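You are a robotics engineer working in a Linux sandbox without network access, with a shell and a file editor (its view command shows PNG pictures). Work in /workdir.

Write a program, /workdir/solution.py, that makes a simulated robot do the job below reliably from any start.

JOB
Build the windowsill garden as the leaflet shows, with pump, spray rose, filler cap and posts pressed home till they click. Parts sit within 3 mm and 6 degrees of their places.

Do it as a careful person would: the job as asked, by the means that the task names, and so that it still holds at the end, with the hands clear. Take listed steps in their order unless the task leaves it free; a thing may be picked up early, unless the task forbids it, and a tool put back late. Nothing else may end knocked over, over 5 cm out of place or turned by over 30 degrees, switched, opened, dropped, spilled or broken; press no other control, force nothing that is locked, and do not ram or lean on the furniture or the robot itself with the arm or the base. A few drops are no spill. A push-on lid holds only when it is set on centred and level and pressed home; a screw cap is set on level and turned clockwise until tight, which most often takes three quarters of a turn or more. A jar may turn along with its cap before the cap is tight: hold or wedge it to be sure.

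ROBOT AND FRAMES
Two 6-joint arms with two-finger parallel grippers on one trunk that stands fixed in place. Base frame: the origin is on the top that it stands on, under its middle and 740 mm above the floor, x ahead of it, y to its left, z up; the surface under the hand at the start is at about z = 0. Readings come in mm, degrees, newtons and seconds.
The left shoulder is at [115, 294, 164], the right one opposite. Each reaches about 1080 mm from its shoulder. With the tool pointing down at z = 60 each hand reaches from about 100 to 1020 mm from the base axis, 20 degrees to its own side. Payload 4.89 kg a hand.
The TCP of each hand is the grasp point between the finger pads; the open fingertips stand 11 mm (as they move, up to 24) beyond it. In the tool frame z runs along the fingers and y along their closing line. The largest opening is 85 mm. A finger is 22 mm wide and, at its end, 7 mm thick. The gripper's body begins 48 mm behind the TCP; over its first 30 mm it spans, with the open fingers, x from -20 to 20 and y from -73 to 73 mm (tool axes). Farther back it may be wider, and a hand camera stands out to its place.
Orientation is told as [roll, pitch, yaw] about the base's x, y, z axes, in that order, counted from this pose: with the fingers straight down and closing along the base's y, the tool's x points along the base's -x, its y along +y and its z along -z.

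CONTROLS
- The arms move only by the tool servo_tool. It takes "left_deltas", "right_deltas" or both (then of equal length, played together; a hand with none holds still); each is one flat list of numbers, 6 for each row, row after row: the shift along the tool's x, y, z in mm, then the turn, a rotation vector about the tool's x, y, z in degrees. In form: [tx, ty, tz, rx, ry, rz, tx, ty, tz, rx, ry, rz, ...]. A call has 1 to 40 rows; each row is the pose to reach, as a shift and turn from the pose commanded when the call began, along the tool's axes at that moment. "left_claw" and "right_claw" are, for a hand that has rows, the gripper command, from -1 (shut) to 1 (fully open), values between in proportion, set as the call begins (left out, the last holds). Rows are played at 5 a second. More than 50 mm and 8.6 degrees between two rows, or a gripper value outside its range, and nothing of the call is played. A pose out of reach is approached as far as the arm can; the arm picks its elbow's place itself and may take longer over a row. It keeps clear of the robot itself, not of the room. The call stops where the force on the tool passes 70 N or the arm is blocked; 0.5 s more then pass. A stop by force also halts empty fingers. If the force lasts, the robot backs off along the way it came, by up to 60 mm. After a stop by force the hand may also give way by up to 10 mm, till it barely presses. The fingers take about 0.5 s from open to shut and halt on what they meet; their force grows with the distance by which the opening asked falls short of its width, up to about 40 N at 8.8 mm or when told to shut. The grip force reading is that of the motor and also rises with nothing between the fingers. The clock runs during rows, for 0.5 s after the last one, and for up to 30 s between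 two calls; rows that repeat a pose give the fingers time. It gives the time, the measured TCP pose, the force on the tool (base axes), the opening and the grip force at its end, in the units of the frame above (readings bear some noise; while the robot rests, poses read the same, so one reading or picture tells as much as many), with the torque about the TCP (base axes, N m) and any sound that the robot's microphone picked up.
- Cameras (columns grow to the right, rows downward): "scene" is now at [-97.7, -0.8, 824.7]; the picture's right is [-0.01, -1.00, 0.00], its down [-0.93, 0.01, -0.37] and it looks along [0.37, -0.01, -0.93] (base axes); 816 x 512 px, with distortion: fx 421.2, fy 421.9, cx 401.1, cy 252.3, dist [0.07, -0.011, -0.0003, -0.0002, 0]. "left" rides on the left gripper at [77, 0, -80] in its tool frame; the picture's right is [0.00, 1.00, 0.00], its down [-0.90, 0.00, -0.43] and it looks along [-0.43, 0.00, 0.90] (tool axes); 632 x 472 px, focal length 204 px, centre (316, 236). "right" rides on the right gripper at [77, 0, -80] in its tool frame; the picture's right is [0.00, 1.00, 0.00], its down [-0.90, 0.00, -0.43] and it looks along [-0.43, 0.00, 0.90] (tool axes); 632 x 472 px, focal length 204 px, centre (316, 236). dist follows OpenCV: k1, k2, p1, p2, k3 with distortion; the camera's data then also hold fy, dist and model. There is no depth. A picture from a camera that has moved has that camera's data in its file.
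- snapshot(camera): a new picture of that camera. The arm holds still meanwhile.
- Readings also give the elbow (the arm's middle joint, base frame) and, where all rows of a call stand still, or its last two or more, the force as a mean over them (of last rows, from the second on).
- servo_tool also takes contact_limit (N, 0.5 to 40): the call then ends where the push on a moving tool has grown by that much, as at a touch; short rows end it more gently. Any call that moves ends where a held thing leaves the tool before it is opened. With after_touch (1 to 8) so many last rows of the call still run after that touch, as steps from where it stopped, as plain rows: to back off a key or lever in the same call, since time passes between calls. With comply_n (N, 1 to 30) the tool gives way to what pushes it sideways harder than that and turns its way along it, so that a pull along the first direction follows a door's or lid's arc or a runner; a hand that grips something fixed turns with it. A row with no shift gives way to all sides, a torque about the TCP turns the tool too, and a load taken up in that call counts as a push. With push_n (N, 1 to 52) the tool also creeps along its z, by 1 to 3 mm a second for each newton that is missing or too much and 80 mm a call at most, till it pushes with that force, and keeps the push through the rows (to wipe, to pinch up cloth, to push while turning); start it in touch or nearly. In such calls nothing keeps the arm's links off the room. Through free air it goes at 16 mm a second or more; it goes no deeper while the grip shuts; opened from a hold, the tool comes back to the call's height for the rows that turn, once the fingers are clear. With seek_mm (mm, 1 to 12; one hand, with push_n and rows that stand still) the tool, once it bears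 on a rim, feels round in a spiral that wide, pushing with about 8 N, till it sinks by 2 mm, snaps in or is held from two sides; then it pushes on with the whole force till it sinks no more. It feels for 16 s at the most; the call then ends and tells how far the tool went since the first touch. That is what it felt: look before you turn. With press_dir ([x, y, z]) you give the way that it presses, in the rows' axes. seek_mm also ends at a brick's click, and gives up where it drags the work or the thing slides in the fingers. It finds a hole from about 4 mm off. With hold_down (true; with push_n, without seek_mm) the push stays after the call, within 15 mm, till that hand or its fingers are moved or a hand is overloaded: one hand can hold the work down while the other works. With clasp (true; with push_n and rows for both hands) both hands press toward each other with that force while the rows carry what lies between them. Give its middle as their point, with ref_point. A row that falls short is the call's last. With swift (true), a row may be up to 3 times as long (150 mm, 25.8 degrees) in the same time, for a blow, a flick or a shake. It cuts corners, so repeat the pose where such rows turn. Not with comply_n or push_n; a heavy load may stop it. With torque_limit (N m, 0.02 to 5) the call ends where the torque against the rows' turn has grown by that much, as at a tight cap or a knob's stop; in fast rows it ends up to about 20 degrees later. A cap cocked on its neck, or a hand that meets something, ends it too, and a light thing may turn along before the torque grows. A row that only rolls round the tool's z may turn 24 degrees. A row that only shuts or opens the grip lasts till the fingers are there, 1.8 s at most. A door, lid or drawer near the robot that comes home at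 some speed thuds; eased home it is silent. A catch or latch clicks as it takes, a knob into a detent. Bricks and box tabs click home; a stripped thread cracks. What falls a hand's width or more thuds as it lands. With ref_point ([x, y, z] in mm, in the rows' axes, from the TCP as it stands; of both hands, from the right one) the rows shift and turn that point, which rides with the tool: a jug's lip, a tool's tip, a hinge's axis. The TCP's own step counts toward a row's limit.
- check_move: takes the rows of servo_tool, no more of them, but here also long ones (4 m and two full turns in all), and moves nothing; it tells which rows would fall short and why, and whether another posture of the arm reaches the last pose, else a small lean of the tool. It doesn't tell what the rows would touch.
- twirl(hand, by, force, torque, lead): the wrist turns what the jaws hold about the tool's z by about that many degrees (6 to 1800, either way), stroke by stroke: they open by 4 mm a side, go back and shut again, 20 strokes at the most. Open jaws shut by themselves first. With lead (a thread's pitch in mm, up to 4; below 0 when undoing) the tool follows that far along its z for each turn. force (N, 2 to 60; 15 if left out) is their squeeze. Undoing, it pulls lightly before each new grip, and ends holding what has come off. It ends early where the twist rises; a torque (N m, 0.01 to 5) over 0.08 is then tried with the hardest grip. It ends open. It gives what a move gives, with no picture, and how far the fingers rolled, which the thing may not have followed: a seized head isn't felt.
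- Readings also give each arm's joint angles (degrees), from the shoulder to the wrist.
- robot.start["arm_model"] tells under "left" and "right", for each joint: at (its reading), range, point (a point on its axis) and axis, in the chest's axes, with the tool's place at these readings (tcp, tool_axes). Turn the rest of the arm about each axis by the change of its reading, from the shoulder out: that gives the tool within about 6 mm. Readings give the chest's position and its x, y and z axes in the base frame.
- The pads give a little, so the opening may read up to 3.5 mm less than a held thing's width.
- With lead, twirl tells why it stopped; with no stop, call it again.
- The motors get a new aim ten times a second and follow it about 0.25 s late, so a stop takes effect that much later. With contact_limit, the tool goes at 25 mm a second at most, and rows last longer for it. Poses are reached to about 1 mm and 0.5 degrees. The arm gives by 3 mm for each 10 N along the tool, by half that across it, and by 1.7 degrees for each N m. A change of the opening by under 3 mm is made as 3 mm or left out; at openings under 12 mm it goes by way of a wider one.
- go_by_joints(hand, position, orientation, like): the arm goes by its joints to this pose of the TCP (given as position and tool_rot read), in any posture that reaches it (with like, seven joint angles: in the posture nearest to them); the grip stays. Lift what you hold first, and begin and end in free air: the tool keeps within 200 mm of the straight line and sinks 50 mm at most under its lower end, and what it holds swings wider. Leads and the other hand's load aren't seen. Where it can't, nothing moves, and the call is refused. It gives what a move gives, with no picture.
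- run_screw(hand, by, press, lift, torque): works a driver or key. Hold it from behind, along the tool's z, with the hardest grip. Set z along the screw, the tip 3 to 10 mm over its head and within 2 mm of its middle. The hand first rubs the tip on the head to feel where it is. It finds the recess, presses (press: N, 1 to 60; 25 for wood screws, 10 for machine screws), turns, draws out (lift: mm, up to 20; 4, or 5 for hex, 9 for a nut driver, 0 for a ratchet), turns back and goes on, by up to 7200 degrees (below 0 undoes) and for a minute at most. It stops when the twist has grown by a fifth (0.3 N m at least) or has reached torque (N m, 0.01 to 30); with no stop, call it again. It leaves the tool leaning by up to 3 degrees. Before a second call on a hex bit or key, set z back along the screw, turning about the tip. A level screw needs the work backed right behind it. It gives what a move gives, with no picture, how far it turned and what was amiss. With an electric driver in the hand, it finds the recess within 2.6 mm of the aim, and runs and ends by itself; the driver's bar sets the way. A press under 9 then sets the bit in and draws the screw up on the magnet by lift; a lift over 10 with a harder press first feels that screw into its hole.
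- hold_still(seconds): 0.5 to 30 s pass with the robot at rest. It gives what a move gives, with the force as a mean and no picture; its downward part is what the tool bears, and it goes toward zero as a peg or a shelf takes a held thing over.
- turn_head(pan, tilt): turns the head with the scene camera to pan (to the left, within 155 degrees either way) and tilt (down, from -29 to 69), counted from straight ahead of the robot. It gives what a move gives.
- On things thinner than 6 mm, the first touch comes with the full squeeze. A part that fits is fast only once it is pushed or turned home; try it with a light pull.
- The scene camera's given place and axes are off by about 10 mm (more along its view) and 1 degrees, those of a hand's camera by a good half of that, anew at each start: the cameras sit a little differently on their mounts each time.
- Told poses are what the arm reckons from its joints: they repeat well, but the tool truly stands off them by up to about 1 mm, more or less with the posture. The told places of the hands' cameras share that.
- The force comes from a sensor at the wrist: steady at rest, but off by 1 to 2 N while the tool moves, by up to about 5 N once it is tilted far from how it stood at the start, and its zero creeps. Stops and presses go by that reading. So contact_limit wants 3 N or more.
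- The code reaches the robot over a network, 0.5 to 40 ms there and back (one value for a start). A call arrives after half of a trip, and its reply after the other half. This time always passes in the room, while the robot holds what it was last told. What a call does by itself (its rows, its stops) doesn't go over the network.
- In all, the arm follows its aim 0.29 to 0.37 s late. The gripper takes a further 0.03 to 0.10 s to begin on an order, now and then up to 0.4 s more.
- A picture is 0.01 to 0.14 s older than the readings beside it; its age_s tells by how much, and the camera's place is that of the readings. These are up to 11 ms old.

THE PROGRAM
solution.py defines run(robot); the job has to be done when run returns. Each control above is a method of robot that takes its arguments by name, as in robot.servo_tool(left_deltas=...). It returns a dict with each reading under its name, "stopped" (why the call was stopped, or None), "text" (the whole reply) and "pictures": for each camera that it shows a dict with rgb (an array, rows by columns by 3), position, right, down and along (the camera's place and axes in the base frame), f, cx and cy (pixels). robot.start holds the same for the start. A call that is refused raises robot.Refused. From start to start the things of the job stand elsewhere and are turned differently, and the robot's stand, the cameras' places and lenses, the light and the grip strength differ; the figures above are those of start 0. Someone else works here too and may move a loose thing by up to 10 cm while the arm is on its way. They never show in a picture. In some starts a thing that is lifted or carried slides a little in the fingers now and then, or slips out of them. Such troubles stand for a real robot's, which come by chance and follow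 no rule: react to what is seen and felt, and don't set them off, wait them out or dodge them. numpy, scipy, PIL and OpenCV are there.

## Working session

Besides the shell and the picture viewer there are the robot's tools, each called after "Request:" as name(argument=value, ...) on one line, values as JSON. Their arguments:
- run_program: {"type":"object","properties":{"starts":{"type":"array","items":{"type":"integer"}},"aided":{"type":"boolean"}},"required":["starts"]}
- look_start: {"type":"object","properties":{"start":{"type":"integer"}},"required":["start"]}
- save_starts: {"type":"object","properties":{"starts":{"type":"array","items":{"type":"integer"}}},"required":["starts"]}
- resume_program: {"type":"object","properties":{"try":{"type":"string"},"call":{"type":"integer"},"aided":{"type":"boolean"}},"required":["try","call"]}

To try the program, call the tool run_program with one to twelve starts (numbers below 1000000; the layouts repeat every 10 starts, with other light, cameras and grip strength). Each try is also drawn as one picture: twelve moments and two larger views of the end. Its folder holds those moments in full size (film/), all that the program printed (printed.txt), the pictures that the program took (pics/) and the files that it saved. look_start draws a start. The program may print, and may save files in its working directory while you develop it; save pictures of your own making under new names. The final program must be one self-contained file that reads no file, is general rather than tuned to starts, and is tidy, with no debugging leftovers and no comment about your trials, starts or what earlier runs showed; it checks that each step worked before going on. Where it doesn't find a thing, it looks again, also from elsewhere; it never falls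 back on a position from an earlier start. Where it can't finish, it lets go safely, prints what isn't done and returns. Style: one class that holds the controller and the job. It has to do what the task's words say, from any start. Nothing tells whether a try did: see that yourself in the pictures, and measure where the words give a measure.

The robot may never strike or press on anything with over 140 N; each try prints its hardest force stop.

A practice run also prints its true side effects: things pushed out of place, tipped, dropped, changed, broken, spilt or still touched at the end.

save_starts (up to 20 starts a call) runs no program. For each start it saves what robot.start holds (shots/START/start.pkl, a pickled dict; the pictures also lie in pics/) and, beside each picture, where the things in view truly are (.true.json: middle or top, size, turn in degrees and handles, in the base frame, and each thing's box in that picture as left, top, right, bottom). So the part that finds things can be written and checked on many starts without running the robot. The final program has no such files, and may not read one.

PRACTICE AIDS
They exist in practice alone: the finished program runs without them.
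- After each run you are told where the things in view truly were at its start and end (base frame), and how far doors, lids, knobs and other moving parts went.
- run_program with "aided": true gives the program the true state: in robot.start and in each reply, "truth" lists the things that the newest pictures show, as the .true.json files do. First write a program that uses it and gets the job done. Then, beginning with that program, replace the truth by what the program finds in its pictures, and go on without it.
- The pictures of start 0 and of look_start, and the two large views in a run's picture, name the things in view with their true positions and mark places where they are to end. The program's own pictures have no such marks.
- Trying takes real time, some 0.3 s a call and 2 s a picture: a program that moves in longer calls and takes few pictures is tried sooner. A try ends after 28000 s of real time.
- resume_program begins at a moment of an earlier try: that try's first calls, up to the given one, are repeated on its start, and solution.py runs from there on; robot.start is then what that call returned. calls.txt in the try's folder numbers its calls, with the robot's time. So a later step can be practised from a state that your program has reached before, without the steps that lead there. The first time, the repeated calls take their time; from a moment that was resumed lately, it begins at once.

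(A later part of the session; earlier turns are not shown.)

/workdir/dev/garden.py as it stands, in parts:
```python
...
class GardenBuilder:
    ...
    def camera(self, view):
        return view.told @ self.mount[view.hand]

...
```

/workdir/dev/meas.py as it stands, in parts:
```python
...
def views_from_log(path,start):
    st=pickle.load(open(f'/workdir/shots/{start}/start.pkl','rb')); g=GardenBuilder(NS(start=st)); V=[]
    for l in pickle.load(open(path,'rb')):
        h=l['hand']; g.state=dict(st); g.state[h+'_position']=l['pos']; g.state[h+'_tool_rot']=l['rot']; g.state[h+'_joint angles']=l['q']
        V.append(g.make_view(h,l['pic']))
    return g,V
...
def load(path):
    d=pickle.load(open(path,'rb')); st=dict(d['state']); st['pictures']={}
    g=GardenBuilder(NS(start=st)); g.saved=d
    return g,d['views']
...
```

```bash
cd /workdir && cat src/00* src/05* src/07* src/08* src/10* src/20*
```

```text
"""Builds the windowsill garden with two arms, guided by the hand cameras and the wrist forces.

Lengths are in mm, angles in degrees, forces in N. A pose is a 4 x 4 matrix.
"""
from types import SimpleNamespace

import cv2
import numpy as np
from scipy.optimize import least_squares
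from scipy.spatial.transform import Rotation

HANDS = ('left', 'right')
UP = np.array([0.0, 0.0, 1.0])

# The right arm; the left one is its mirror image.
SHOULDER = np.array([60.0, -420.0, 163.9])
UPPER_ARM, FOREARM, WRIST_SIDE, WRIST_LINK, HAND_LENGTH = 425.0, 392.0, 134.0, 100.0, 242.1
JOINT_LOW = np.array([-166.0, -91.0, 9.0, -62.0, 14.0, -171.0])
JOINT_HIGH = np.array([166.0, 108.0, 158.0, 269.0, 166.0, 171.0])
JOINT_WEIGHT = np.array([1.0, 1.0, 0.7, 0.4, 0.4, 0.25])
PARKED = np.array([-25.0, -25.0, 80.0, 55.0, 90.0, -25.0])
DOWNWARD = np.diag([-1.0, 1.0, -1.0, 1.0])
FULL_OPENING = 85.0
TRAVEL_MARGIN = 12.0


def shift(x=0.0, y=0.0, z=0.0):
    pose = np.eye(4)
    pose[:3, 3] = x, y, z
    return pose


def turn(axis, degrees):
    """The turn about 'x', 'y' or 'z'; an array of angles gives a stack of poses."""
    angle = np.radians(degrees)
    i, j = {'x': (1, 2), 'y': (2, 0), 'z': (0, 1)}[axis]
    pose = np.broadcast_to(np.eye(4), np.shape(angle) + (4, 4)).copy()
    pose[..., i, i] = pose[..., j, j] = np.cos(angle)
    pose[..., j, i] = np.sin(angle)
    pose[..., i, j] = -np.sin(angle)
    return pose


def twist(six):
    """The pose given by a shift and a rotation vector."""
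    pose = shift(*six[:3])
    pose[:3, :3] = Rotation.from_rotvec(six[3:], degrees=True).as_matrix()
    return pose


def untwist(pose):
    return np.r_[pose[:3, 3], Rotation.from_matrix(pose[:3, :3]).as_rotvec(degrees=True)]


def flat_poses(x, y, yaw, z=0.0):
    """Upright poses; arrays give a stack of them."""
    x, y, yaw = np.broadcast_arrays(x, y, yaw)
    poses = turn('z', yaw)
    poses[..., 0, 3], poses[..., 1, 3], poses[..., 2, 3] = x, y, z
    return poses


def inverse(pose):
    return np.linalg.inv(pose)


def carry(pose, points):
    """Points moved by a pose, or by each of a stack of poses."""
    return np.asarray(points, float) @ np.swapaxes(pose[..., :3, :3], -1, -2) + pose[..., None, :3, 3]


def heading(pose):
    return np.degrees(np.arctan2(pose[1, 0], pose[0, 0]))


def tilt_of(pose):
    return np.degrees(np.arccos(np.clip(pose[2, 2], -1, 1)))


def wrap(degrees):
    return (degrees + 180.0) % 360.0 - 180.0


def norm(vectors):
    return np.linalg.norm(vectors, axis=-1)


def balls(start, end, radius, count):
    """A row of balls (x, y, z, radius)."""
    return np.c_[np.linspace(start, end, count), np.full(count, radius)]


def block(x, y, half_x, half_y, bottom, top, radius=0.0):
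    """An upright box, grown sideways by radius: x, y, yaw, half sizes, radius, bottom, top."""
    return [x, y, 0.0, half_x, half_y, radius, bottom, top]


def drum(radius, bottom, top, x=0.0, y=0.0):
    return block(x, y, 0.0, 0.0, bottom, top, radius)


def distance_to_blocks(points, blocks):
    """The distance of each point to each block; below zero inside."""
    x, y, yaw, half_x, half_y, radius, bottom, top = np.asarray(blocks, np.float32).T
    px, py, pz = (np.asarray(points[..., k, None], np.float32) for k in range(3))
    cos, sin = np.cos(np.radians(yaw)), np.sin(np.radians(yaw))
    u = np.abs((px - x) * cos + (py - y) * sin) - half_x
    v = np.abs((py - y) * cos - (px - x) * sin) - half_y
    side = np.sqrt(np.maximum(u, 0) ** 2 + np.maximum(v, 0) ** 2) + np.minimum(np.maximum(u, v), 0) - radius
    height = np.maximum(bottom - pz, pz - top)
    return np.sqrt(np.maximum(side, 0) ** 2 + np.maximum(height, 0) ** 2) + np.minimum(np.maximum(side, height), 0)


def gap_between(centres_a, radii_a, centres_b, radii_b):
    """The least gap between two sets of balls, for each entry of a stack."""
    squared = ((centres_a ** 2).sum(-1)[..., None] + (centres_b ** 2).sum(-1)[..., None, :]
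               - 2 * centres_a @ np.swapaxes(centres_b, -1, -2))
    return (np.sqrt(np.maximum(squared, 0)) - radii_a[:, None] - radii_b).min(axis=(-1, -2))


def fingertip(opening):
    """How far the fingertips stand beyond the TCP."""
    return np.sqrt(57.5 ** 2 - (opening / 2 - 5.5) ** 2) - 33.0


def circle(radius, z, x=0.0, y=0.0, start=0.0, end=360.0):
    """Points along an arc, each with its direction."""
    count = int(np.clip(radius * (end - start) / 150, (end - start) / 20, 48))
    angle = np.radians(start + (np.arange(count) + 0.5) / count * (end - start))
    cos, sin = np.cos(angle), np.sin(angle)
    return np.c_[x + radius * cos, y + radius * sin, z + 0 * cos, -sin, cos, 0 * cos]


def line(start, end):
    """Points along a straight edge, each with its direction."""
    start, span = np.array(start, float), np.subtract(end, start)
    count = int(np.clip(norm(span) / 4, 3, 30))
    along = (np.arange(count)[:, None] + 0.5) / count
    return np.c_[start + along * span, np.tile(span / norm(span), (count, 1))]


def rectangle(half_x, half_y, z, corner=1.0, x=0.0, y=0.0):
    """The straight parts of a level rectangle."""
    a, b = half_x - corner, half_y - corner
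    edges = [line([x - a, y + side * half_y, z], [x + a, y + side * half_y, z]) for side in (-1, 1)]
    edges += [line([x + side * half_x, y - b, z], [x + side * half_x, y + b, z]) for side in (-1, 1)]
    return np.concatenate(edges)


def cuboid(half_x, half_y, bottom, top, corner=1.0):
    uprights = [line([a * half_x, b * half_y, bottom + corner], [a * half_x, b * half_y, top - corner])
                for a in (-1, 1) for b in (-1, 1)]
    return np.concatenate([rectangle(half_x, half_y, z, corner) for z in (bottom, top)] + uprights)


def shape(edges, blocks, cones=(), hollow=False, **more):
    """A thing's sharp edges, the blocks that fill it, and its round sides (radius and z, below and above)."""
    blocks = list(blocks)
    for low_radius, bottom, high_radius, top in cones:
        slices = int(abs(high_radius - low_radius) / 1.5) + 1
        radii, levels = np.linspace(low_radius, high_radius, slices + 1), np.linspace(bottom, top, slices + 1)
        blocks += [drum(min(radii[k:k + 2]), levels[k], levels[k + 1]) for k in range(slices)]
    return SimpleNamespace(edges=np.concatenate(edges), blocks=np.array(blocks, float), cones=cones, hollow=hollow,
                           **more)


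def tank_shape():
    edges = [rectangle(140, 70, 68, 14), rectangle(137.4, 67.4, 68, 12)]
    blocks = [block(0, 0, 140, 70, 0, 3)]
    for side in (-1, 1):
        edges += [circle(12.5, 50, side * 153, 0, -40 - side * 90, 220 - side * 90), circle(7, 50, side * 153)]
        for wall in (-1.2, 1.2):
            edges += [line([side * 24 + wall, -10, 7], [side * 24 + wall, 10, 7]),
                      line([-6, side * 19 + wall, 7], [6, side * 19 + wall, 7])]
        blocks += [block(0, side * 68.5, 136, 1.5, 0, 68), block(side * 138.5, 0, 1.5, 66, 0, 68),
                   drum(12.5, 15, 50, side * 153)]
    marks = np.r_[rectangle(138.7, 68.7, 68, 14)[1::4], circle(8, 50, 153)[::5], circle(8, 50, -153)[::5]]
    return shape(edges, blocks, marks=marks)


def deck_shape():
    holes = [circle(21, 12, x, y) for x, y in POD_PLACES]
    edges = [rectangle(140, 70, 12), circle(6.5, 12, 0, -44), circle(9.5, 22, 0, 44), rectangle(26.5, 6, 32)]
    blocks = [block(0, 0, 140, 70, 0, 12), block(0, 0, 26.5, 6, 12, 32), drum(11, 12, 22, 0, 44)]
    return shape(edges + holes, blocks, marks=np.r_[edges[0][2::5], np.concatenate(holes)[::4]])


def leaflet_shape():
    """The sheet's foot lies along x; it leans back toward y."""
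    corners = np.array([[-210, 0, 0], [210, 0, 0], [210, 134, 265], [-210, 134, 265]], float)
    edges = np.concatenate([line(corners[k - 1], corners[k]) for k in range(4)])
    blocks = [block(0, (z / 2 + 193) / 2, 210, (193 - z / 2) / 2, z, z + 26.5) for z in np.arange(10) * 26.5]
    return shape([edges], blocks, marks=edges[1::3], hollow=True)


POD_PLACES = [(x, y) for x in (-98, 98) for y in (-33, 33)]
SHAPES = {'tank': tank_shape(), 'deck': deck_shape(), 'leaflet': leaflet_shape()}
MAST = np.array([drum(45, 0, 70), block(-27, -10, 97, 35, 60, 100)]
                + [drum(22, z, z + 40, -14 - (z - 80) * 0.2) for z in range(100, 900, 40)])


class GardenBuilder:
    def __init__(self, robot):
        self.robot = robot
        self.state = robot.start
        self.random = np.random.default_rng(0)
        self.mount = {hand: np.eye(4) for hand in HANDS}
        self.things = []
        self.room = np.array([block(1000, 0, 650, 1500, 0, 430)])

    # ------------------------------------------------------------------ arm model

    @staticmethod
    def mirror(hand):
        return np.diag([1.0, 1.0 if hand == 'right' else -1.0, 1.0, 1.0])

    def links(self, hand, joints):
        """The poses of shoulder, upper arm, forearm, wrist and tool for a stack of joint angles."""
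        q = np.atleast_2d(joints).T
        shoulder = shift(*SHOULDER) @ turn('z', q[0])
        upper = shoulder @ turn('y', q[1])
        fore = upper @ shift(z=UPPER_ARM) @ turn('y', q[2])
        wrist = fore @ shift(0, WRIST_SIDE, FOREARM) @ turn('y', -q[3])
        tool = wrist @ shift(WRIST_LINK) @ turn('x', 90 - q[4]) @ turn('z', -q[5]) @ DOWNWARD @ shift(z=HAND_LENGTH)
        side = self.mirror(hand)
        return [side @ shoulder, side @ upper, side @ fore, side @ wrist, side @ tool @ side]

    def postures(self, hand, poses):
        """The joint angles that put the tool at each pose; NaN where it is out of reach."""
        side = self.mirror(hand)
        poses = side @ np.reshape(poses, (-1, 4, 4)) @ side
        centre = poses[:, :3, 3] - HAND_LENGTH * poses[:, :3, 2] - SHOULDER
        with np.errstate(invalid='ignore'):
            radial = np.sqrt(centre[:, 0] ** 2 + centre[:, 1] ** 2 - WRIST_SIDE ** 2)
            pan = np.degrees(np.arctan2(centre[:, 1], centre[:, 0]) - np.arctan2(WRIST_SIDE, radial))
            rest = turn('z', -pan) @ poses @ DOWNWARD
            pitch = np.arctan2(rest[:, 0, 2], rest[:, 2, 2])
            out, up = radial - WRIST_LINK * np.cos(pitch), centre[:, 2] + WRIST_LINK * np.sin(pitch)
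            elbow = np.arccos((out ** 2 + up ** 2 - UPPER_ARM ** 2 - FOREARM ** 2) / (2 * UPPER_ARM * FOREARM))
            lift = np.arctan2(out, up) - np.arctan2(FOREARM * np.sin(elbow), UPPER_ARM + FOREARM * np.cos(elbow))
            joints = np.degrees(np.stack([np.radians(wrap(pan)), lift, elbow, lift + elbow - pitch,
                                          np.arccos(np.clip(-rest[:, 1, 2], -1, 1)),
                                          -np.arctan2(rest[:, 1, 0], rest[:, 1, 1])], 1))
            joints[~((joints >= JOINT_LOW) & (joints <= JOINT_HIGH)).all(1) | (radial < 40)] = np.nan
        return joints

    @staticmethod
    def hand_balls(opening):
        """Balls that cover the fingers, the gripper's body and the camera, in the tool frame."""
        tip, inner = fingertip(opening), opening / 2
        finger = np.r_[balls([-7.5, inner + 3.5, tip - 3.5], [7.5, inner + 3.5, tip - 3.5], 3.8, 3),
                       balls([-4.5, inner + 6.5, tip - 13], [-4.5, inner + 6.5, tip - 35], 7, 3),
                       balls([4.5, inner + 6.5, tip - 13], [4.5, inner + 6.5, tip - 35], 7, 3),
                       [[0, inner + 16, tip - 54, 16], [0, 52, -72, 21], [0, 18, -72, 24]]]
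        body = np.r_[balls([0, 0, -115], [0, 0, -185], 42, 3), [[-42, 0, -105, 28], [81, 0, -100, 22], [52, 0, -114, 14]]]
        return np.r_[finger, finger * [1, -1, 1, 1], body]

    def arm_balls(self, hand, joints, opening, load=None):
        """Centres and radii of the balls that cover shoulder, upper arm, forearm, wrist and hand."""
        covers = [np.r_[balls([0, 0, -90], [0, 0, 0], 66, 3), balls([0, 50, 0], [0, 150, 0], 62, 3)],
                  np.r_[balls([0, 138, 60], [0, 138, 365], 52, 7), balls([0, 25, 425], [0, 145, 425], 60, 3)],
                  np.r_[[[0, 7, 55, 54]], balls([0, 7, 105], [0, 7, 345], 43, 6)],
                  np.r_[balls([0, -140, 0], [0, -45, 0], 43, 3), balls([-20, 0, 0], [105, 0, 0], 44, 4)],
                  np.r_[self.hand_balls(opening), balls([0, 0, -220], [0, 0, -260], 43, 2)]]
        if load is not None:
            covers[-1] = np.r_[covers[-1], load]
        return [(carry(link, cover[:, :3]), cover[:, 3]) for link, cover in zip(self.links(hand, joints), covers)]

    def clearance(self, hand, joints, blocks, opening=FULL_OPENING, load=None, floor=0.0):
        """The least gap to the blocks, the table and the robot itself, for each set of joint angles."""
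        shoulder, upper, fore, wrist, tool = self.arm_balls(hand, joints, opening, load)
        other = self.other(hand)
        others = self.arm_balls(other, self.joints(other), FULL_OPENING)
        centres = np.concatenate([part[0] for part in (upper, fore, wrist, tool)], 1)
        radii = np.concatenate([part[1] for part in (upper, fore, wrist, tool)])
        # The links get more room than the fingers.
        radii = radii + np.where(radii > 30, 10.0, 0.0)
        gaps = [(distance_to_blocks(centres, blocks).min(-1) - radii).min(-1),
                (centres[..., 2] - radii).min(-1) - floor,
                gap_between(centres, radii, np.concatenate([part[0] for part in others], 1),
                            np.concatenate([part[1] for part in others])) - 15]
        for outer, inner in ((tool, fore), (tool, upper), (tool, shoulder), (wrist, upper), (wrist, shoulder),
                             (fore, shoulder)):
            gaps.append(gap_between(*outer, *inner) - 6)
        return np.min(gaps, 0)

    # ------------------------------------------------------------------ planning

    @staticmethod
    def between(start, end, step=2.0):
        count = int(np.abs((end - start) * JOINT_WEIGHT).max() / step) + 2
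        return np.linspace(start, end, count)

    def plan(self, hand, start, goal, blocks, opening, load):
        """Corner points of a clear way through joint space, or None."""
        ends = self.clearance(hand, [start, goal], blocks, opening, load)

        def free(a, b):
            way = self.between(a, b, 1.0)
            # Close to an end that lies in a narrow place, the way may be as narrow as that end.
            needed = np.full(len(way), TRAVEL_MARGIN)
            for end, gap in zip((start, goal), ends):
                needed = np.minimum(needed, gap - 0.5 + np.abs((way - end) * JOINT_WEIGHT).max(1))
            radial = UPPER_ARM * np.sin(np.radians(way[:, 1])) + FOREARM * np.sin(np.radians(way[:, 1] + way[:, 2]))
            if (radial + WRIST_LINK * np.cos(np.radians(way[:, 1] + way[:, 2] - way[:, 3]))).min() < 35:
                return False
            return all((self.clearance(hand, way[k::4], blocks, opening, load) >= needed[k::4]).all()
                       for k in range(min(4, len(way))))

        def raised(joints, height):
            """The posture with the tool at that height, drawn in toward the shoulder if need be."""
            pose = self.links(hand, joints)[-1][0]
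            inward = carry(self.mirror(hand), [SHOULDER])[0, :2] - pose[:2, 3]
            for drawn in (0, 40, 90, 160):
                lifted = shift(*(inward * drawn / norm(inward)), max(height - pose[2, 3], 0)) @ pose
                found = self.postures(hand, lifted)[0]
                if np.isfinite(found).all():
                    return found
            return joints

        for height in (-np.inf, 130, 170, 220, 280, 350, 430, 520):
            way = [start, raised(start, height), raised(goal, height), goal]
            if all(free(a, b) for a, b in zip(way, way[1:])):
                return self.straighten(way, free)
        trees = [[(start, None)], [(goal, None)]]
        for attempt in range(1500):
            aim = self.random.uniform(JOINT_LOW, JOINT_HIGH)
            aim[3:5] = np.clip([aim[1] + aim[2], 90] + self.random.normal(0, 25, 2), JOINT_LOW[3:5], JOINT_HIGH[3:5])
            for second, tree in enumerate(trees[::1 - 2 * (attempt % 2)]):
                spans = norm((np.array([node[0] for node in tree]) - aim) * JOINT_WEIGHT)
                near = int(spans.argmin())
                if not second:
                    aim = tree[near][0] + (aim - tree[near][0]) * min(1.0, self.random.uniform(5, 35) / spans[near])
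                if not free(tree[near][0], aim):
                    break
                tree.append((aim, near))
            else:
                halves = [[], []]
                for half, tree in zip(halves, trees):
                    index = len(tree) - 1
                    while index is not None:
                        half.append(tree[index][0])
                        index = tree[index][1]
                return self.straighten(halves[0][::-1] + halves[1][1:], free)
        return None

    @staticmethod
    def straighten(way, free):
        kept, index = [way[0]], 0
        while index < len(way) - 1:
            index = next(k for k in range(len(way) - 1, index, -1) if k == index + 1 or free(way[index], way[k]))
            kept.append(way[index])
        return kept
```

```bash
cd /workdir && cat src/30* src/40* src/50*
```

```text
    # ------------------------------------------------------------------ readings and motion

    @staticmethod
    def other(hand):
        return 'left' if hand == 'right' else 'right'

    def tool(self, hand):
        pose = shift(*self.state[hand + '_position'])
        pose[:3, :3] = Rotation.from_euler('xyz', self.state[hand + '_tool_rot'], degrees=True).as_matrix()
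        return pose @ DOWNWARD

    def joints(self, hand):
        return np.delete(np.array(self.state[hand + '_joint angles'], float), 2)

    def opening(self, hand):
        return float(self.state[hand + '_finger_gap'])

    def force(self, hand):
        return np.array(self.state.get(hand + '_mean force', self.state[hand + '_ft_force']), float)

    def play(self, hand, poses, opening=None, **options):
        """Plays tool poses as the rows of servo_tool; tells why it was stopped, or None."""
        for first in range(0, len(poses), 40):
            origin = inverse(self.tool(hand))
            rows = np.ravel([untwist(origin @ pose) for pose in poses[first:first + 40]])
            call = {hand + '_deltas': [round(float(value), 3) for value in rows]}
            if opening is not None:
                call[hand + '_claw'] = float(np.clip(2 * opening / FULL_OPENING - 1, -1, 1))
            self.state = self.robot.servo_tool(**call, **options)
            if self.state['stopped']:
                return self.state['stopped']
        return None

    def glide(self, hand, goal, step=20.0, **options):
        """Moves the tool along a straight line."""
        start = self.tool(hand)
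        move = untwist(inverse(start) @ goal)
        count = int(max(norm(move[:3]) / step, norm(move[3:]) / 5.0)) + 1
        return self.play(hand, [start @ twist(move * k / count) for k in range(1, count + 1)] + [goal], **options)

    def set_opening(self, hand, opening, rows=4):
        return self.play(hand, [self.tool(hand)] * rows, opening)

    def follow(self, hand, way, pace):
        """Moves along corner points in joint space, easing into each; pace is the longest row in mm."""
        rows = []
        for start, end in zip(way, way[1:]):
            joints = self.between(start, end, 0.5)
            poses = self.links(hand, joints)[-1]
            steps = np.array([untwist(inverse(a) @ b) for a, b in zip(poses, poses[1:])])
            effort = np.max([norm(steps[:, :3]) / pace, norm(steps[:, 3:]) / 7.0,
                             np.abs(np.diff(joints, axis=0)).max(1) / 9.0], 0)
            done = np.r_[0, np.cumsum(effort)]
            speeds = np.r_[0.35, 0.7, np.ones(max(int(done[-1]) - 1, 0)), 0.7, 0.35]
            shares = np.interp(np.cumsum(speeds) / speeds.sum() * done[-1], done, np.linspace(0, 1, len(done)))
            rows += list(self.links(hand, start + shares[:, None] * (end - start))[-1])
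        return self.play(hand, rows + rows[-1:])

    def travel(self, hand, goal, load=None, pace=45.0):
        """Takes the tool to a pose on a way that is clear of all that is known."""
        target = self.postures(hand, goal)[0]
        for attempt in range(3 if np.isfinite(target).all() else 0):
            way = self.plan(hand, self.joints(hand), target, self.obstacles(), self.opening(hand), load)
            if way is None:
                break
            self.follow(hand, way, pace)
            error = untwist(inverse(self.tool(hand)) @ goal)
            if norm(error[:3]) < 3 and norm(error[3:]) < 1.5:
                return True
        return False

    def park(self, hand):
        if np.abs(self.joints(hand) - PARKED).max() > 3:
            self.travel(hand, self.links(hand, PARKED)[-1][0])

    def rise(self, hand):
        """Lifts a hand straight out of surroundings that are not known yet."""
        pose = self.tool(hand)
        inward = carry(self.mirror(hand), [SHOULDER])[0, :2] - pose[:2, 3]
        drawn = inward * max(1 - 560 / norm(inward), 0)
        self.glide(hand, shift(z=max(340 - pose[2, 3], 0)) @ pose, 40)
        self.glide(hand, shift(*drawn, 470 - pose[2, 3]) @ pose, 40)

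    # ------------------------------------------------------------------ pictures and model fitting

    def make_view(self, hand, picture):
        axes = np.stack([picture[name] for name in ('right', 'down', 'along')], 1)
        told = shift(*picture['position'])
        told[:3, :3] = Rotation.from_matrix(axes).as_matrix()
        return SimpleNamespace(hand=hand, told=told, tool=self.tool(hand), opening=self.opening(hand),
                               joints={name: self.joints(name) for name in HANDS},
                               focal=np.array([picture['f'], picture.get('fy', picture['f'])]),
                               centre=np.array([picture['cx'], picture['cy']]) - 0.5,
                               lens=np.array(picture.get('dist', np.zeros(5)), float),
                               rgb=np.array(picture['rgb']), maps={})

    def snap(self, hand):
        return self.make_view(hand, self.robot.snapshot(camera=hand)['pictures'][hand])

    def camera(self, view):
        return view.told @ self.mount[view.hand]

    def project(self, view, points, camera=None):
        """Pixel places of points; far outside the picture for those behind the camera."""
        camera = self.camera(view) if camera is None else camera
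        local = (points - camera[:3, 3]) @ camera[:3, :3]
        flat = np.where(local[..., 2:] > 5, local[..., :2] / np.maximum(local[..., 2:], 5), 9.0)
        if view.lens.any():
            squared = np.minimum((flat ** 2).sum(-1, keepdims=True), 4.0)
            flat = flat * (1 + view.lens[0] * squared + view.lens[1] * squared ** 2)
        return flat * view.focal + view.centre

    @staticmethod
    def sample(image, pixels):
        """An image's values at pixel places of any array shape."""
        flat = np.reshape(pixels, (-1, 2)).astype(np.float32)
        padded = np.resize(flat, (len(flat) // 1024 + 1, 1024, 2))
        values = cv2.remap(image, padded, None, cv2.INTER_LINEAR, borderMode=cv2.BORDER_REPLICATE)
        return values.reshape((-1,) + image.shape[2:])[:len(flat)].reshape(pixels.shape[:-1] + image.shape[2:])

    @staticmethod
    def contrast(view, blur):
        """The picture as brightness and two stressed colour differences, smoothed."""
        if ('contrast', blur) not in view.maps:
            mix = np.array([[0.33, 0.34, 0.33], [0.7, -0.7, 0.0], [0.3, 0.3, -0.6]], np.float32)
            view.maps['contrast', blur] = cv2.GaussianBlur(view.rgb.astype(np.float32) @ mix.T, (0, 0), blur)
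        return view.maps['contrast', blur]

    def uncovered(self, view, pixels):
        """Whether pixel places lie in the picture, clear of the hand's own fingers."""
        height, width = view.rgb.shape[:2]
        if 'fingers' not in view.maps:
            mask = np.zeros((height, width), np.uint8)
            mask[3:-3, 3:-3] = 1
            tip, inner = fingertip(view.opening), view.opening / 2
            pieces = [[(x, y, z) for x in (-12.5, 12.5) for y in (inner - 1.5, inner + 14) for z in (tip + 1.5, tip - 40)],
                      [(x, y, z) for x in (-20, 20) for y, z in ((inner - 2, tip - 38), (inner + 32, tip - 42),
                                                                 (75, -75), (10, -70))],
                      [(x, y, z) for x in (-38, 38) for y in (0, 40) for z in (-72, -90)] + [(0, 0, -46), (0, 30, -46)]]
            for piece in pieces:
                for side in (-1, 1):
                    corners = self.project(view, carry(view.tool, np.multiply(piece, [1, side, 1])))
                    cv2.fillConvexPoly(mask, cv2.convexHull(corners.round().astype(np.int32)), 0)
            view.maps['fingers'] = mask
        return self.sample(view.maps['fingers'], pixels) > 0

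    @staticmethod
    def outline(form, eye):
        """The edges of a shape that can be seen from a point, both in the shape's own frame."""
        edges = [form.edges]
        for low_radius, bottom, high_radius, top in form.cones:
            slope = (high_radius - low_radius) / (top - bottom)
            cosine = (low_radius + slope * (eye[2] - bottom)) / max(norm(eye[:2]), 1e-6)
            if abs(cosine) < 0.9:
                for angle in np.arctan2(eye[1], eye[0]) + np.arccos(cosine) * np.array([-1, 1]):
                    out = np.array([np.cos(angle), np.sin(angle), 0])
                    edges.append(line(low_radius * out + bottom * UP, high_radius * out + top * UP))
        edges = np.concatenate(edges)
        if form.hollow:
            return edges
        rays = eye - edges[:, :3]
        steps = np.r_[np.arange(2.0, 30, 2.0), np.arange(30.0, 150, 3.0)][:, None]
        depth = distance_to_blocks(edges[:, None, :3] + steps * (rays / norm(rays)[:, None])[:, None], form.blocks)
        return edges[depth.min(axis=(1, 2)) > -0.4]

    def in_sight(self, view, points, blocks):
        """Whether points lie in the picture with none of the blocks before them."""
        seen = self.uncovered(view, self.project(view, points))
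        if len(blocks) and seen.any():
            eye = self.camera(view)[:3, 3]
            rays = points[seen][:, None] + np.linspace(0.02, 0.9, 28)[:, None] * (eye - points[seen])[:, None]
            near = distance_to_blocks(rays[::6], blocks).min(axis=(0, 1)) < 40
            if near.any():
                seen[seen] = distance_to_blocks(rays, blocks[near]).min(axis=(1, 2)) > 0.0
        return seen

    def match_edges(self, view, pose, form, reach, blocks=()):
        """Looks across each visible edge of a shape for the nearest strong edge in the picture."""
        edges = self.outline(form, carry(inverse(pose), [self.camera(view)[:3, 3]])[0])
        edges = edges[self.in_sight(view, carry(pose, edges[:, :3]), blocks)]
        pixels = self.project(view, carry(pose, edges[:, :3]))
        along = self.project(view, carry(pose, edges[:, :3] + edges[:, 3:])) - pixels
        along /= np.maximum(norm(along), 1e-6)[:, None]
        across = along[:, ::-1] * [-1, 1]
        offsets = np.arange(-reach - 1.5, reach + 1.6, 0.5)
        places = (pixels[:, None, None] + across[:, None, None] * offsets[:, None, None]
                  + along[:, None, None] * np.array([-1.2, 0, 1.2])[:, None])
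        profile = self.sample(self.contrast(view, 0.6), places).mean(2)
        level = profile[..., 0].mean(1, keepdims=True) + 40
        strength = norm(profile[:, 2:] - profile[:, :-2]) / level
        before, here, after = strength[:, :-2], strength[:, 1:-1], strength[:, 2:]
        merit = np.where((here >= before) & (here > after), here / (here + 0.08), 0)
        merit = merit * np.exp(-0.5 * (offsets[2:-2] / (0.6 * reach + 0.3)) ** 2)
        rows, best = np.arange(len(edges)), merit.argmax(1)
        before, here, after = before[rows, best], here[rows, best], after[rows, best]
        found = offsets[2:-2][best] + 0.25 * (after - before) / np.maximum(2 * here - before - after, 1e-6)
        weight = np.where(merit[rows, best] > 0, here ** 2 / (here ** 2 + 0.025 ** 2), 0)
        found = np.where(weight > 0, found, 0)
        return SimpleNamespace(view=view, points=edges[:, :3], pixels=pixels + across * found[:, None], across=across,
                               weight=weight, offset=found)

    def misfit(self, match, pose, camera=None, softness=0.6):
        """Weighted pixel distances to the matched edges, with large ones softened."""
        away = ((self.project(match.view, carry(pose, match.points), camera) - match.pixels) * match.across).sum(1)
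        return np.sign(away) * np.sqrt(match.weight * np.log1p((away / softness) ** 2))

    def fit(self, views, pose, form, spread, reaches=(5, 3, 1.5), blocks=(), axes=None):
        """Fits a shape's pose to the pictures; also tells the share of its edges that the pictures bear out.

        spread is the doubt about each of the three shifts and turns, along the base's axes or the given ones.
        """
        frame = shift(*pose[:3, 3])
        if axes is not None:
            frame[:3, :3] = axes[:3, :3]
        spread, local = np.array(spread, float), inverse(frame) @ pose
        free = np.eye(6)[spread > 0] * spread

        def posed(values):
            return frame @ twist(values @ free) @ local

        values = np.zeros(len(free))
        for reach in reaches:
            matches = [self.match_edges(view, posed(values), form, reach, blocks) for view in views]
            values = least_squares(lambda trial: np.concatenate(
                [trial] + [self.misfit(match, posed(trial), None, 0.3 * reach) for match in matches]),
                values, max_nfev=12).x
        return posed(values), self.support([self.match_edges(view, posed(values), form, 1.5, blocks) for view in views])

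    def edge_map(self, view, slack):
        """For eight directions, how much more of an edge lies within slack pixels than is usual nearby."""
        if ('edges', slack) not in view.maps:
            image = self.contrast(view, 0.8)
            level = cv2.blur(image[..., 0], (9, 9)) + 40
            dx, dy = (cv2.Sobel(image, cv2.CV_32F, a, 1 - a, scale=1 / 8) for a in (1, 0))
            xx, xy, yy = (cv2.GaussianBlur((a * b).sum(-1), (0, 0), 0.7) for a, b in ((dx, dx), (dx, dy), (dy, dy)))
            disc = cv2.getStructuringElement(cv2.MORPH_ELLIPSE, (2 * slack + 1,) * 2)
            layers = []
            for angle in np.arange(8) * np.pi / 8:
                cos, sin = float(np.cos(angle)), float(np.sin(angle))
                along = np.sqrt(np.maximum(cos * cos * xx + 2 * cos * sin * xy + sin * sin * yy, 0))
                across = np.sqrt(np.maximum(xx + yy - along ** 2, 0))
                strength = np.maximum(across - 1.5 * along, 0) / level
                layer = cv2.dilate(strength / (strength + 0.015), disc)
                layers.append(layer - 0.7 * cv2.GaussianBlur(layer, (0, 0), 5 + slack))
            view.maps['edges', slack] = np.array(layers, np.float16)
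        return view.maps['edges', slack]

    def edge_evidence(self, view, poses, edges, slack):
        """For each pose, the summed edge strength along the given edges and the number of them in the picture."""
        total, count = [], []
        layers = self.edge_map(view, slack)
        for first in range(0, len(poses), 4000):
            some = poses[first:first + 4000]
            pixels = self.project(view, carry(some, edges[:, :3]))
            along = self.project(view, carry(some, edges[:, :3] + edges[:, 3:])) - pixels
            layer = np.rint(np.arctan2(along[..., 1], along[..., 0]) * 8 / np.pi).astype(int) % 8
            seen = self.uncovered(view, pixels)
            column, row = np.moveaxis(np.rint(pixels * seen[..., None]).astype(int), -1, 0)
            total.append((layers[layer, row, column] * seen).sum(1, dtype=float))
            count.append(seen.sum(1))
        return np.concatenate(total), np.concatenate(count)

    def rate(self, views, poses, edges, slack):
        total, count = np.sum([self.edge_evidence(view, poses, edges, slack) for view in views], 0)
        return total / (count + 0.7 * len(edges))

    def search(self, views, form, centre, reach, step, yaw_step, slack):
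        """The best upright pose of a shape within reach (x, y, yaw) of a pose, first roughly and then finely."""
        def spread(half, by):
            return np.arange(-int(half / by), int(half / by) + 1) * by

        def around(pose, half, by):
            return pose @ flat_poses(*[axis.ravel() for axis in np.meshgrid(*map(spread, half, by))])

        poses = around(centre, reach, (step, step, yaw_step))
        rating = self.rate(views, poses, form.marks, slack)
        fine = []
        for _ in range(6):
            best = poses[rating.argmax()]
            fine.append(around(best, (step, step, yaw_step), (step / 3, step / 3, yaw_step / 3)))
            rating[(norm(poses[:, :2, 3] - best[:2, 3]) < 2.5 * step)
                   & (poses[:, :2, 0] @ best[:2, 0] > np.cos(np.radians(2.5 * yaw_step)))] = -1
        poses = np.concatenate(fine)
        rating = self.rate(views, poses, form.marks, max(slack - 1, 1))
        return poses[rating.argmax()], rating.max()

    def calibrate(self, views, things, reaches):
        """Fits both cameras' mounts and the places of upright things to the same pictures."""
        scale = np.array([6.0, 6.0, 10.0, 0.8, 0.8, 0.8])
        for reach in reaches:
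            matches = [(index, self.match_edges(view, thing.pose, SHAPES[thing.kind], reach, self.screens(view, thing)))
                       for index, thing in enumerate(things) for view in views]

            def unpack(values):
                return ({hand: twist(part * scale) for hand, part in zip(HANDS, values[:12].reshape(2, 6))},
                        [thing.pose @ flat_poses(*part) for thing, part in zip(things, values[12:].reshape(-1, 3))])

            def misfits(values):
                mounts, poses = unpack(values)
                return np.concatenate([values[:12], values[12:] / 20] + [
                    self.misfit(match, poses[index], match.view.told @ mounts[match.view.hand], 0.3 * reach)
                    for index, match in matches if len(match.points)])

            start = np.concatenate([untwist(self.mount[hand]) / scale for hand in HANDS] + [np.zeros(3 * len(things))])
            self.mount, poses = unpack(least_squares(misfits, start, max_nfev=8).x)
            for thing, pose in zip(things, poses):
                thing.pose = pose
        for view in views:
            view.maps.pop('fingers', None)
        return {hand: self.support([match for _, match in matches if match.view.hand == hand]) for hand in HANDS}

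    @staticmethod
    def support(matches):
        """The share of the matched edges that lie where they were looked for."""
        shares = np.concatenate([[]] + [match.weight * np.exp(-0.5 * match.offset ** 2) for match in matches])
        return shares.sum() / (len(shares) + 3)

    # ------------------------------------------------------------------ what is known of the surroundings

    @staticmethod
    def blocks_of(kind, pose):
        """Upright blocks that cover a thing at a pose."""
        blocks = SHAPES[kind].blocks.copy()
        middles = carry(pose, np.c_[blocks[:, :2], blocks[:, 6:].mean(1)])
        half = np.c_[blocks[:, 3:5], (blocks[:, 7] - blocks[:, 6]) / 2]
        yaw = heading(pose)
        if tilt_of(pose) > 8:
            yaw = np.degrees(np.arctan2(pose[1, 2], pose[0, 2]))
            half[:, :2] += blocks[:, 5:6]
            half = half @ np.abs(turn('z', -yaw) @ pose)[:3, :3].T
            blocks[:, 5] = 0
        return np.c_[middles[:, :2], np.full(len(blocks), yaw), half[:, :2], blocks[:, 5],
                     middles[:, 2] - half[:, 2], middles[:, 2] + half[:, 2]]

    def obstacles(self, *ignored):
        kept = [thing for thing in self.things if not any(thing is other for other in ignored)]
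        return np.concatenate([MAST, self.room] + [self.blocks_of(thing.kind, thing.pose) for thing in kept])

    def screens(self, view, *ignored):
        """All that may hide something in a picture, the arms included."""
        if 'arms' not in view.maps:
            view.maps['arms'] = np.array([
                drum(0.9 * radius, z - 0.8 * radius, z + 0.8 * radius, x, y) for hand in HANDS
                for centres, radii in self.arm_balls(hand, view.joints[hand], FULL_OPENING)[:4 + (hand != view.hand)]
                for (x, y, z), radius in zip(centres[0], radii) if radius > 15])
        kept = [thing for thing in self.things if not any(thing is other for other in ignored)]
        return np.concatenate([MAST, view.maps['arms']] + [self.blocks_of(thing.kind, thing.pose) for thing in kept])

    def add(self, kind, pose):
        self.things.append(SimpleNamespace(kind=kind, pose=pose, placed=False))
        return self.things[-1]
```

```bash
cd /workdir && cat dev/harness.py dev/meas.py dev/t3.py dev/lib.py solution.py; ls runs/006_start3 runs/006_start3/pics shots/0 shots/0/pics
```

```text
import sys; sys.path.insert(0,'/workdir/dev')
import pickle, time
from garden import *
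import garden as G
class Rec(GardenBuilder):
    def __init__(s,robot):
        super().__init__(robot); s.allviews=[]; s.t0=time.time(); s.truth={}
    def snap(s,hand):
        r=s.robot.snapshot(camera=hand); v=s.make_view(hand,r['pictures'][hand]); v.truth=r.get('truth'); v.tag=getattr(s,'tag',''); v.time=s.state['time']; v.index=len(s.allviews); s.allviews.append(v); return v
    def dump(s,name='views.pkl'):
        out=[]
        for v in s.allviews:
            d=dict(vars(v)); d['maps']={}; out.append(SimpleNamespace(**d))
        pickle.dump(dict(views=out,mount=s.mount,things=getattr(s,'things',None),state={k:v for k,v in s.state.items() if k!='pictures'}),open(name,'wb'))
import sys; sys.path.insert(0,'/workdir/dev')
import garden as G, numpy as np, pickle, cv2
from garden import *
NS=SimpleNamespace
def views_from_log(path,start):
    st=pickle.load(open(f'/workdir/shots/{start}/start.pkl','rb')); g=GardenBuilder(NS(start=st)); V=[]
    for l in pickle.load(open(path,'rb')):
        h=l['hand']; g.state=dict(st); g.state[h+'_position']=l['pos']; g.state[h+'_tool_rot']=l['rot']; g.state[h+'_joint angles']=l['q']
        V.append(g.make_view(h,l['pic']))
    return g,V
def draw(g,view,items,scale=3,pad=15,size=None,match=True):
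    """crop around the items [(pose,form)] with the outline drawn"""
    ms=[g.match_edges(view,p,f,1.5) for p,f in items]; uv=np.concatenate([g.project(view,carry(p,m.points)) for (p,f),m in zip(items,ms)])
    if len(uv)==0: uv=np.array([[316.,236]])
    lo=np.maximum(uv.min(0)-pad,0).astype(int); hi=np.minimum(uv.max(0)+pad,[632,472]).astype(int)
    if size: scale=min(size[0]/(hi-lo)[0],size[1]/(hi-lo)[1])
    im=cv2.resize(view.rgb[lo[1]:hi[1],lo[0]:hi[0],::-1],None,fx=scale,fy=scale,interpolation=cv2.INTER_CUBIC); im=((im/255.)**0.75*255).astype(np.uint8)
    w=np.concatenate([m.weight*np.exp(-0.5*m.offset**2) for m in ms])
    for a,b in zip(uv,w): cv2.circle(im,tuple((((a-lo+0.5)*scale-0.5)*8).astype(int)),10,(255,0,0) if b>0.5 else (0,0,255),-1,cv2.LINE_AA,3)
    im=im[::-1,::-1]
    if size:
        o=np.zeros((size[1],size[0],3),np.uint8); o[:im.shape[0],:im.shape[1]]=im[:size[1],:size[0]]; im=o
    return np.ascontiguousarray(im)
def sheet(ims,cols,path='/workdir/dev/m1.png'):
    ims=list(ims)
    while len(ims)%cols: ims.append(ims[0]*0)
    cv2.imwrite(path,np.vstack([np.hstack(ims[r:r+cols]) for r in range(0,len(ims),cols)]))
def joint(g,items,hands=(),reaches=(6,4,3,2,1.5,1.5),verbose=True):
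    """items: dict(views, pose, make(dims)->form, dims, dsig, spread). Frees camera mounts of hands. dims are linearised numerically."""
    for reach in reaches:
        M=[]
        for it in items:
            d=np.array(it['dims'],float); f=it['make'](*d)
            for v in it['views']:
                m=g.match_edges(v,it['pose'],f,reach)
                if len(m.points)==0: continue
                eye=carry(inverse(it['pose']),[g.camera(v)[:3,3]])[0]
                def allpts(ff):
                    ff=NS(**vars(ff)); ff.blocks=np.array([drum(1,-900,-899)]); return g.outline(ff,eye)[:,:3]
                A=allpts(f); idx=norm(m.points[:,None]-A[None]).argmin(1); D=[]
                for k in range(len(d)):
                    for eps in (1e-3,-1e-3):
                        e=d.copy(); e[k]+=eps; B=allpts(it['make'](*e))
                        if len(B)==len(A): break
                    D.append((B-A)[idx]/eps if len(B)==len(A) else 0*m.points)
                M.append((it,m,m.points.copy(),np.array(D).reshape(len(d),len(idx),3)))
        def unpack(x):
            k=0; mo={h:g.mount[h] for h in HANDS}; out={}
            for h in hands: mo[h]=g.mount[h]@twist(x[k:k+6]*[10,10,10,1,1,1]); k+=6
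            for it in items:
                fr=shift(*it['pose'][:3,3]); n=len(it['dims'])
                out[id(it)]=(fr@twist(x[k:k+6]*it['spread'])@inverse(fr)@it['pose'],x[k+6:k+6+n]*it['dsig']); k+=6+n
            return mo,out
        def res(x):
            mo,out=unpack(x); r=[x]
            for it,m,P,D in M:
                pose,dd=out[id(it)]; m.points=P+np.tensordot(dd,D,1); r.append(g.misfit(m,pose,m.view.told@mo[m.view.hand],0.3*reach))
            return np.concatenate(r)
        x=least_squares(res,np.zeros(6*len(hands)+sum(6+len(it['dims']) for it in items)),max_nfev=15).x
        mo,out=unpack(x); g.mount=mo
        for it in items: it['pose'],dd=out[id(it)]; it['dims']=np.array(it['dims'])+dd
    if verbose:
        for h in hands: print(h,untwist(g.mount[h]).round(2))
        for it in items: print(it['name'],it['pose'][:3,3].round(1),round(heading(it['pose']),2),np.round(it['dims'],2))
def load(path):
    d=pickle.load(open(path,'rb')); st=dict(d['state']); st['pictures']={}
    g=GardenBuilder(NS(start=st)); g.saved=d
    return g,d['views']
def truth(V):
    T={}
    for v in V:
        for t in (v.truth or []): T[(t['name'],round(t['centre'][0]/8),round(t['centre'][1]/8))]=t
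    return list(T.values())
from meas import *
import time
ims=[]
for s in map(int,sys.argv[1:]):
    g,V=load(f'/workdir/runs/008_start{s}/views.pkl'); t=time.time()
    tp,r1=g.search(V,SHAPES['tank'],shift(480,0),(330,400,90),16,6,4)
    dp,r2=g.search(V,SHAPES['deck'],shift(450,-150),(330,480,90),16,6,4)
    tank=g.add('tank',tp); deck=g.add('deck',dp)
    if abs(heading(tp))<90: tank.pose=tp@turn('z',180)
    lp,r3=g.search(V,SHAPES['leaflet'],tank.pose@shift(-330,130),(160,160,24),16,6,4)
    leaf=g.add('leaflet',lp); t1=time.time()-t
    sup=g.calibrate(V,[tank,deck,leaf],(8,6,4,3,2,1.5))
    td=[t for t in truth(V) if t['name']=='planting deck'][0]
    print(s,np.round([r1,r2,r3],2),'tank',tank.pose[:2,3].round(1),round(heading(tank.pose),1),'deck err',(deck.pose[:2,3]-td['centre'][:2]).round(1),round(wrap(2*(heading(deck.pose)-td['yaw']))/2,1),'leaf',untwist(inverse(tank.pose)@leaf.pose)[[0,1,5]].round(0),{h:round(v,2) for h,v in sup.items()},round(t1),round(time.time()-t))
    print('    ',*[untwist(g.mount[h]).round(1) for h in HANDS])
    pickle.dump((g.mount,g.things),open(f'cal{s}.pkl','wb'))
    ims+=[draw(g,V[k],[(t.pose,SHAPES[t.kind]) for t in g.things],size=(500,330)) for k in (1,2,6)]
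sheet(ims[:9],3)
import numpy as np, cv2, json, pickle
from scipy.spatial.transform import Rotation as Rot
R0=np.diag([-1.,1,-1])
def rpy2R(rpy): return Rot.from_euler('xyz',rpy,degrees=True).as_matrix()@R0
def R2rpy(R): return Rot.from_matrix(R@R0).as_euler('xyz',degrees=True)
def Rz(a): return Rot.from_euler('z',a,degrees=True).as_matrix()
def Ry(a): return Rot.from_euler('y',a,degrees=True).as_matrix()
def Rx(a): return Rot.from_euler('x',a,degrees=True).as_matrix()
def loadpic(path):
    p=json.load(open(path.replace('.png','.json')))
    p={k:(np.array(v,float) if isinstance(v,list) else v) for k,v in p.items()}
    p['rgb']=cv2.imread(path)[:,:,::-1].copy(); return p
def ray(p,u,v):
    x=(u-p['cx'])/p['f']; y=(v-p['cy'])/p.get('fy',p['f'])
    if 'dist' in p:
        x,y=cv2.undistortPoints(np.array([[[x,y]]],float),np.eye(3),np.array(p['dist']))[0,0]
    return p['right']*x+p['down']*y+p['along']
def onz(p,u,v,z=0):
    d=ray(p,u,v); return p['position']+d*(z-p['position'][2])/d[2]
def proj(p,X):
    X=np.atleast_2d(X)-p['position']; c=np.stack([X@p['right'],X@p['down'],X@p['along']],-1)
    x=c[:,0]/c[:,2]; y=c[:,1]/c[:,2]
    if 'dist' in p:
        k=p['dist']; r2=x*x+y*y; s=1+k[0]*r2+k[1]*r2*r2; x=x*s;y=y*s
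    return np.stack([x*p['f']+p['cx'],y*p.get('fy',p['f'])+p['cy']],-1)
CAMP=np.array([77.,0,-80]); CAMR=np.array([[0,1,0],[-0.903,0,-0.4297],[-0.4297,0,0.903]]).T
def tool_for_cam(pos,along,down):
    along=np.array(along,float); along/=np.linalg.norm(along); down=np.array(down,float); down-=along*(down@along); down/=np.linalg.norm(down)
    C=np.stack([np.cross(down,along),down,along],1); R=Rot.from_matrix(C@CAMR.T).as_matrix()
    return np.array(pos)-R@CAMP,R
class Dev:
    def __init__(s,robot):
        s.r=robot; s.last=robot.start
    def pose(s,h): return np.array(s.last[h+'_position']),rpy2R(s.last[h+'_tool_rot'])
    def move(s,h,p,R=None,claw=None,step=40,astep=7.5,hold=1,**kw):
        p0,Ra=s.pose(h)
        if R is None: R=Ra
        p=np.array(p,float); rv=Rot.from_matrix(Ra.T@R).as_rotvec(degrees=True)
        n=int(max(1,np.ceil(np.linalg.norm(p-p0)/step),np.ceil(np.linalg.norm(rv)/astep)))
        if n>38:
            s.move(h,(p0+p)/2,Ra@Rot.from_rotvec(rv/2,degrees=True).as_matrix(),claw,step,astep,0,**kw); return s.move(h,p,R,claw,step,astep,hold,**kw)
        rows=[]
        for k in list(range(1,n+1))+[n]*hold: rows+=list(Ra.T@(p-p0)*k/n)+list(rv*k/n)
        a={h+'_deltas':[float(x) for x in rows]}
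        if claw is not None: a[h+'_claw']=claw
        s.last=s.r.servo_tool(**a,**kw)
        if s.last['stopped'] or np.linalg.norm(s.pose(h)[0]-p)>2: print('move',h,p.round(1),'->',s.last[h+'_position'],s.last[h+'_tool_rot'],s.last['stopped'])
        return s.last
    def snap(s,h): return s.r.snapshot(camera=h)['pictures'][h]
def viewpose(T,az,el,dist,off=8):
    """camera looks along azimuth az, el deg below horizontal at T; T appears off deg above the picture centre"""
    def dirv(e): return np.array([np.cos(np.radians(az))*np.cos(np.radians(e)),np.sin(np.radians(az))*np.cos(np.radians(e)),-np.sin(np.radians(e))])
    return tool_for_cam(np.array(T,float)-dirv(el)*dist,dirv(el-off),dirv(el-off-90))
import sys; sys.path.insert(0,'/workdir/dev')
from harness import *
class D(Rec):
    def obstacles(s):
        return np.array([drum(45,0,70),block(-27,-10,97,35,60,100)]+[drum(25,z,z+60,-14-(z-70)*0.2) for z in range(100,900,60)]+[block(1000,0,650,1500,0,420)])
def run(robot):
    g=D(robot)
    for h in HANDS: g.rise(h)
    for h in HANDS:
        g.park(g.other(h)); m=g.mirror(h)
        for x,y,yaw,pitch in ((480,-150,0,-22),(480,-150,-75,0),(480,-150,80,0),(400,-150,140,8)):
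            ok=g.travel(h,m@shift(x,y,470)@turn('z',yaw)@turn('y',pitch)@DOWNWARD@m); g.snap(h)
            if not ok: print('no',h,yaw,g.joints(h))
    g.dump(); print(time.time()-g.t0)
runs/006_start3:
calls.txt
film
film.png
log.pkl
pics
printed.txt
solution.py

runs/006_start3/pics:
000_left.json
000_left.png
000_right.json
000_right.png
000_scene.json
000_scene.png
009_left.json
009_left.png
013_left.json
013_left.png
018_left.json
018_left.png
023_left.json
023_left.png
028_left.json
028_left.png
033_left.json
033_left.png
038_left.json
038_left.png
043_left.json
043_left.png
048_left.json
048_left.png
053_left.json
053_left.png
058_left.json
058_left.png
063_left.json
063_left.png
068_left.json
068_left.png
073_left.json
073_left.png
078_left.json
078_left.png
083_left.json
083_left.png
087_left.json
087_left.png
092_left.json
092_left.png
097_left.json
097_left.png
101_left.json
101_left.png
106_left.json
106_left.png
114_right.json
114_right.png
118_right.json
118_right.png
123_right.json
123_right.png
127_right.json
127_right.png
133_right.json
133_right.png

shots/0:
pics
start.pkl

shots/0/pics:
000_left.json
000_left.png
000_left.true.json
000_right.json
000_right.png
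000_right.true.json
000_scene.json
000_scene.png
000_scene.true.json
```

View /workdir/start0/pics/000_scene.png

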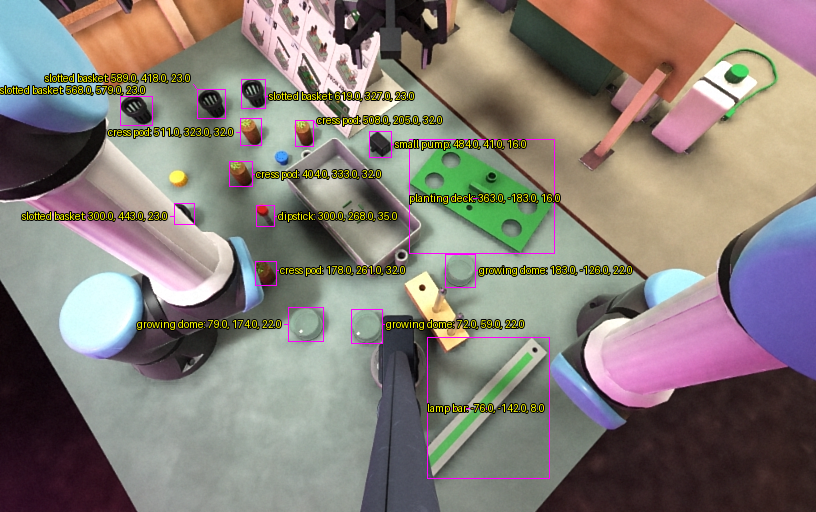

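```bash
cd /workdir/dev && cat > t4.py <<'E'
from meas import *
g,V=views_from_log('/workdir/runs/006_start3/log.pkl',3)
g.mount=pickle.load(open('mount3.pkl','rb'))
print(type(g.mount))
L=pickle.load(open('/workdir/runs/006_start3/log.pkl','rb'))
for i,(l,v) in enumerate(zip(L,V)):
    print(i,l.get('name'),v.hand,g.camera(v)[:3,3].round(0),g.camera(v)[:3,2].round(2),[k for k in l if k not in('hand','pos','rot','q','pic')])
import json
for t in json.load(open('/workdir/shots/3/pics/000_scene.true.json')): print(t)
E
python3 t4.py 2>&1 | cut -c1-250
```

```text
<class 'dict'>
0 tank left [552. -35. 340.] [ 0.   -0.48 -0.88] ['name']
1 tank left [ 553. -132.  190.] [ 0.01 -0.23 -0.97] ['name']
2 tank left [ 488. -125.  179.] [ 0.44 -0.16 -0.88] ['name']
3 tank left [553. 103. 156.] [ 0.   -0.89 -0.45] ['name']
4 sock left [ 388. -131.  200.] [-0.   -0.23 -0.97] ['name']
5 sock left [446. -45. 146.] [-0.43 -0.74 -0.53] ['name']
6 pump left [517.  89. 142.] [ 0.16 -0.16 -0.97] ['name']
7 pump left [457. 150.  96.] [ 0.6  -0.6  -0.53] ['name']
8 pump left [595. 146.  96.] [-0.59 -0.6  -0.53] ['name']
9 pump left [459.  17. 105.] [ 0.56  0.57 -0.6 ] ['name']
10 dome left [344. 103. 163.] [ 0.01 -0.23 -0.97] ['name']
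11 dome left [343. 199. 112.] [ 0.   -0.85 -0.53] ['name']
12 mast left [207. 207. 289.] [-0.57 -0.68 -0.45] ['name']
13 holder left [218.  94. 273.] [ 0.15 -0.83 -0.53] ['name']
14 basket left [769. 107. 159.] [ 0.17 -0.06 -0.98] ['name']
15 basket left [676. 140. 110.] [ 0.8  -0.28 -0.53] ['name']
16 pod left [734.  16. 275.] [ 0.29 -0.18 -0.94] ['name']
17 pod left [709.  65. 118.] [ 0.43 -0.73 -0.53] ['name']
18 rose left [797.  61. 264.] [ 0.41 -0.31 -0.86] ['name']
19 rose left [781.  78.  96.] [ 0.8  -0.29 -0.53] ['name']
20 right left [423.  89. 558.] [ 0.   -1.   -0.03] ['name']
21 deck right [ 483. -394.  315.] [ 0.32  0.01 -0.95] ['name']
22 deck right [ 529. -392.  189.] [ 0.18 -0.02 -0.98] ['name']
23 deck right [ 464. -496.  246.] [ 0.44  0.6  -0.67] ['name']
24 dip right [ 357. -379.  141.] [ 0.28  0.8  -0.52] ['name']
25 post right [ 249. -158.  359.] [-0.01  0.23 -0.97] ['name']
time_s
things
```

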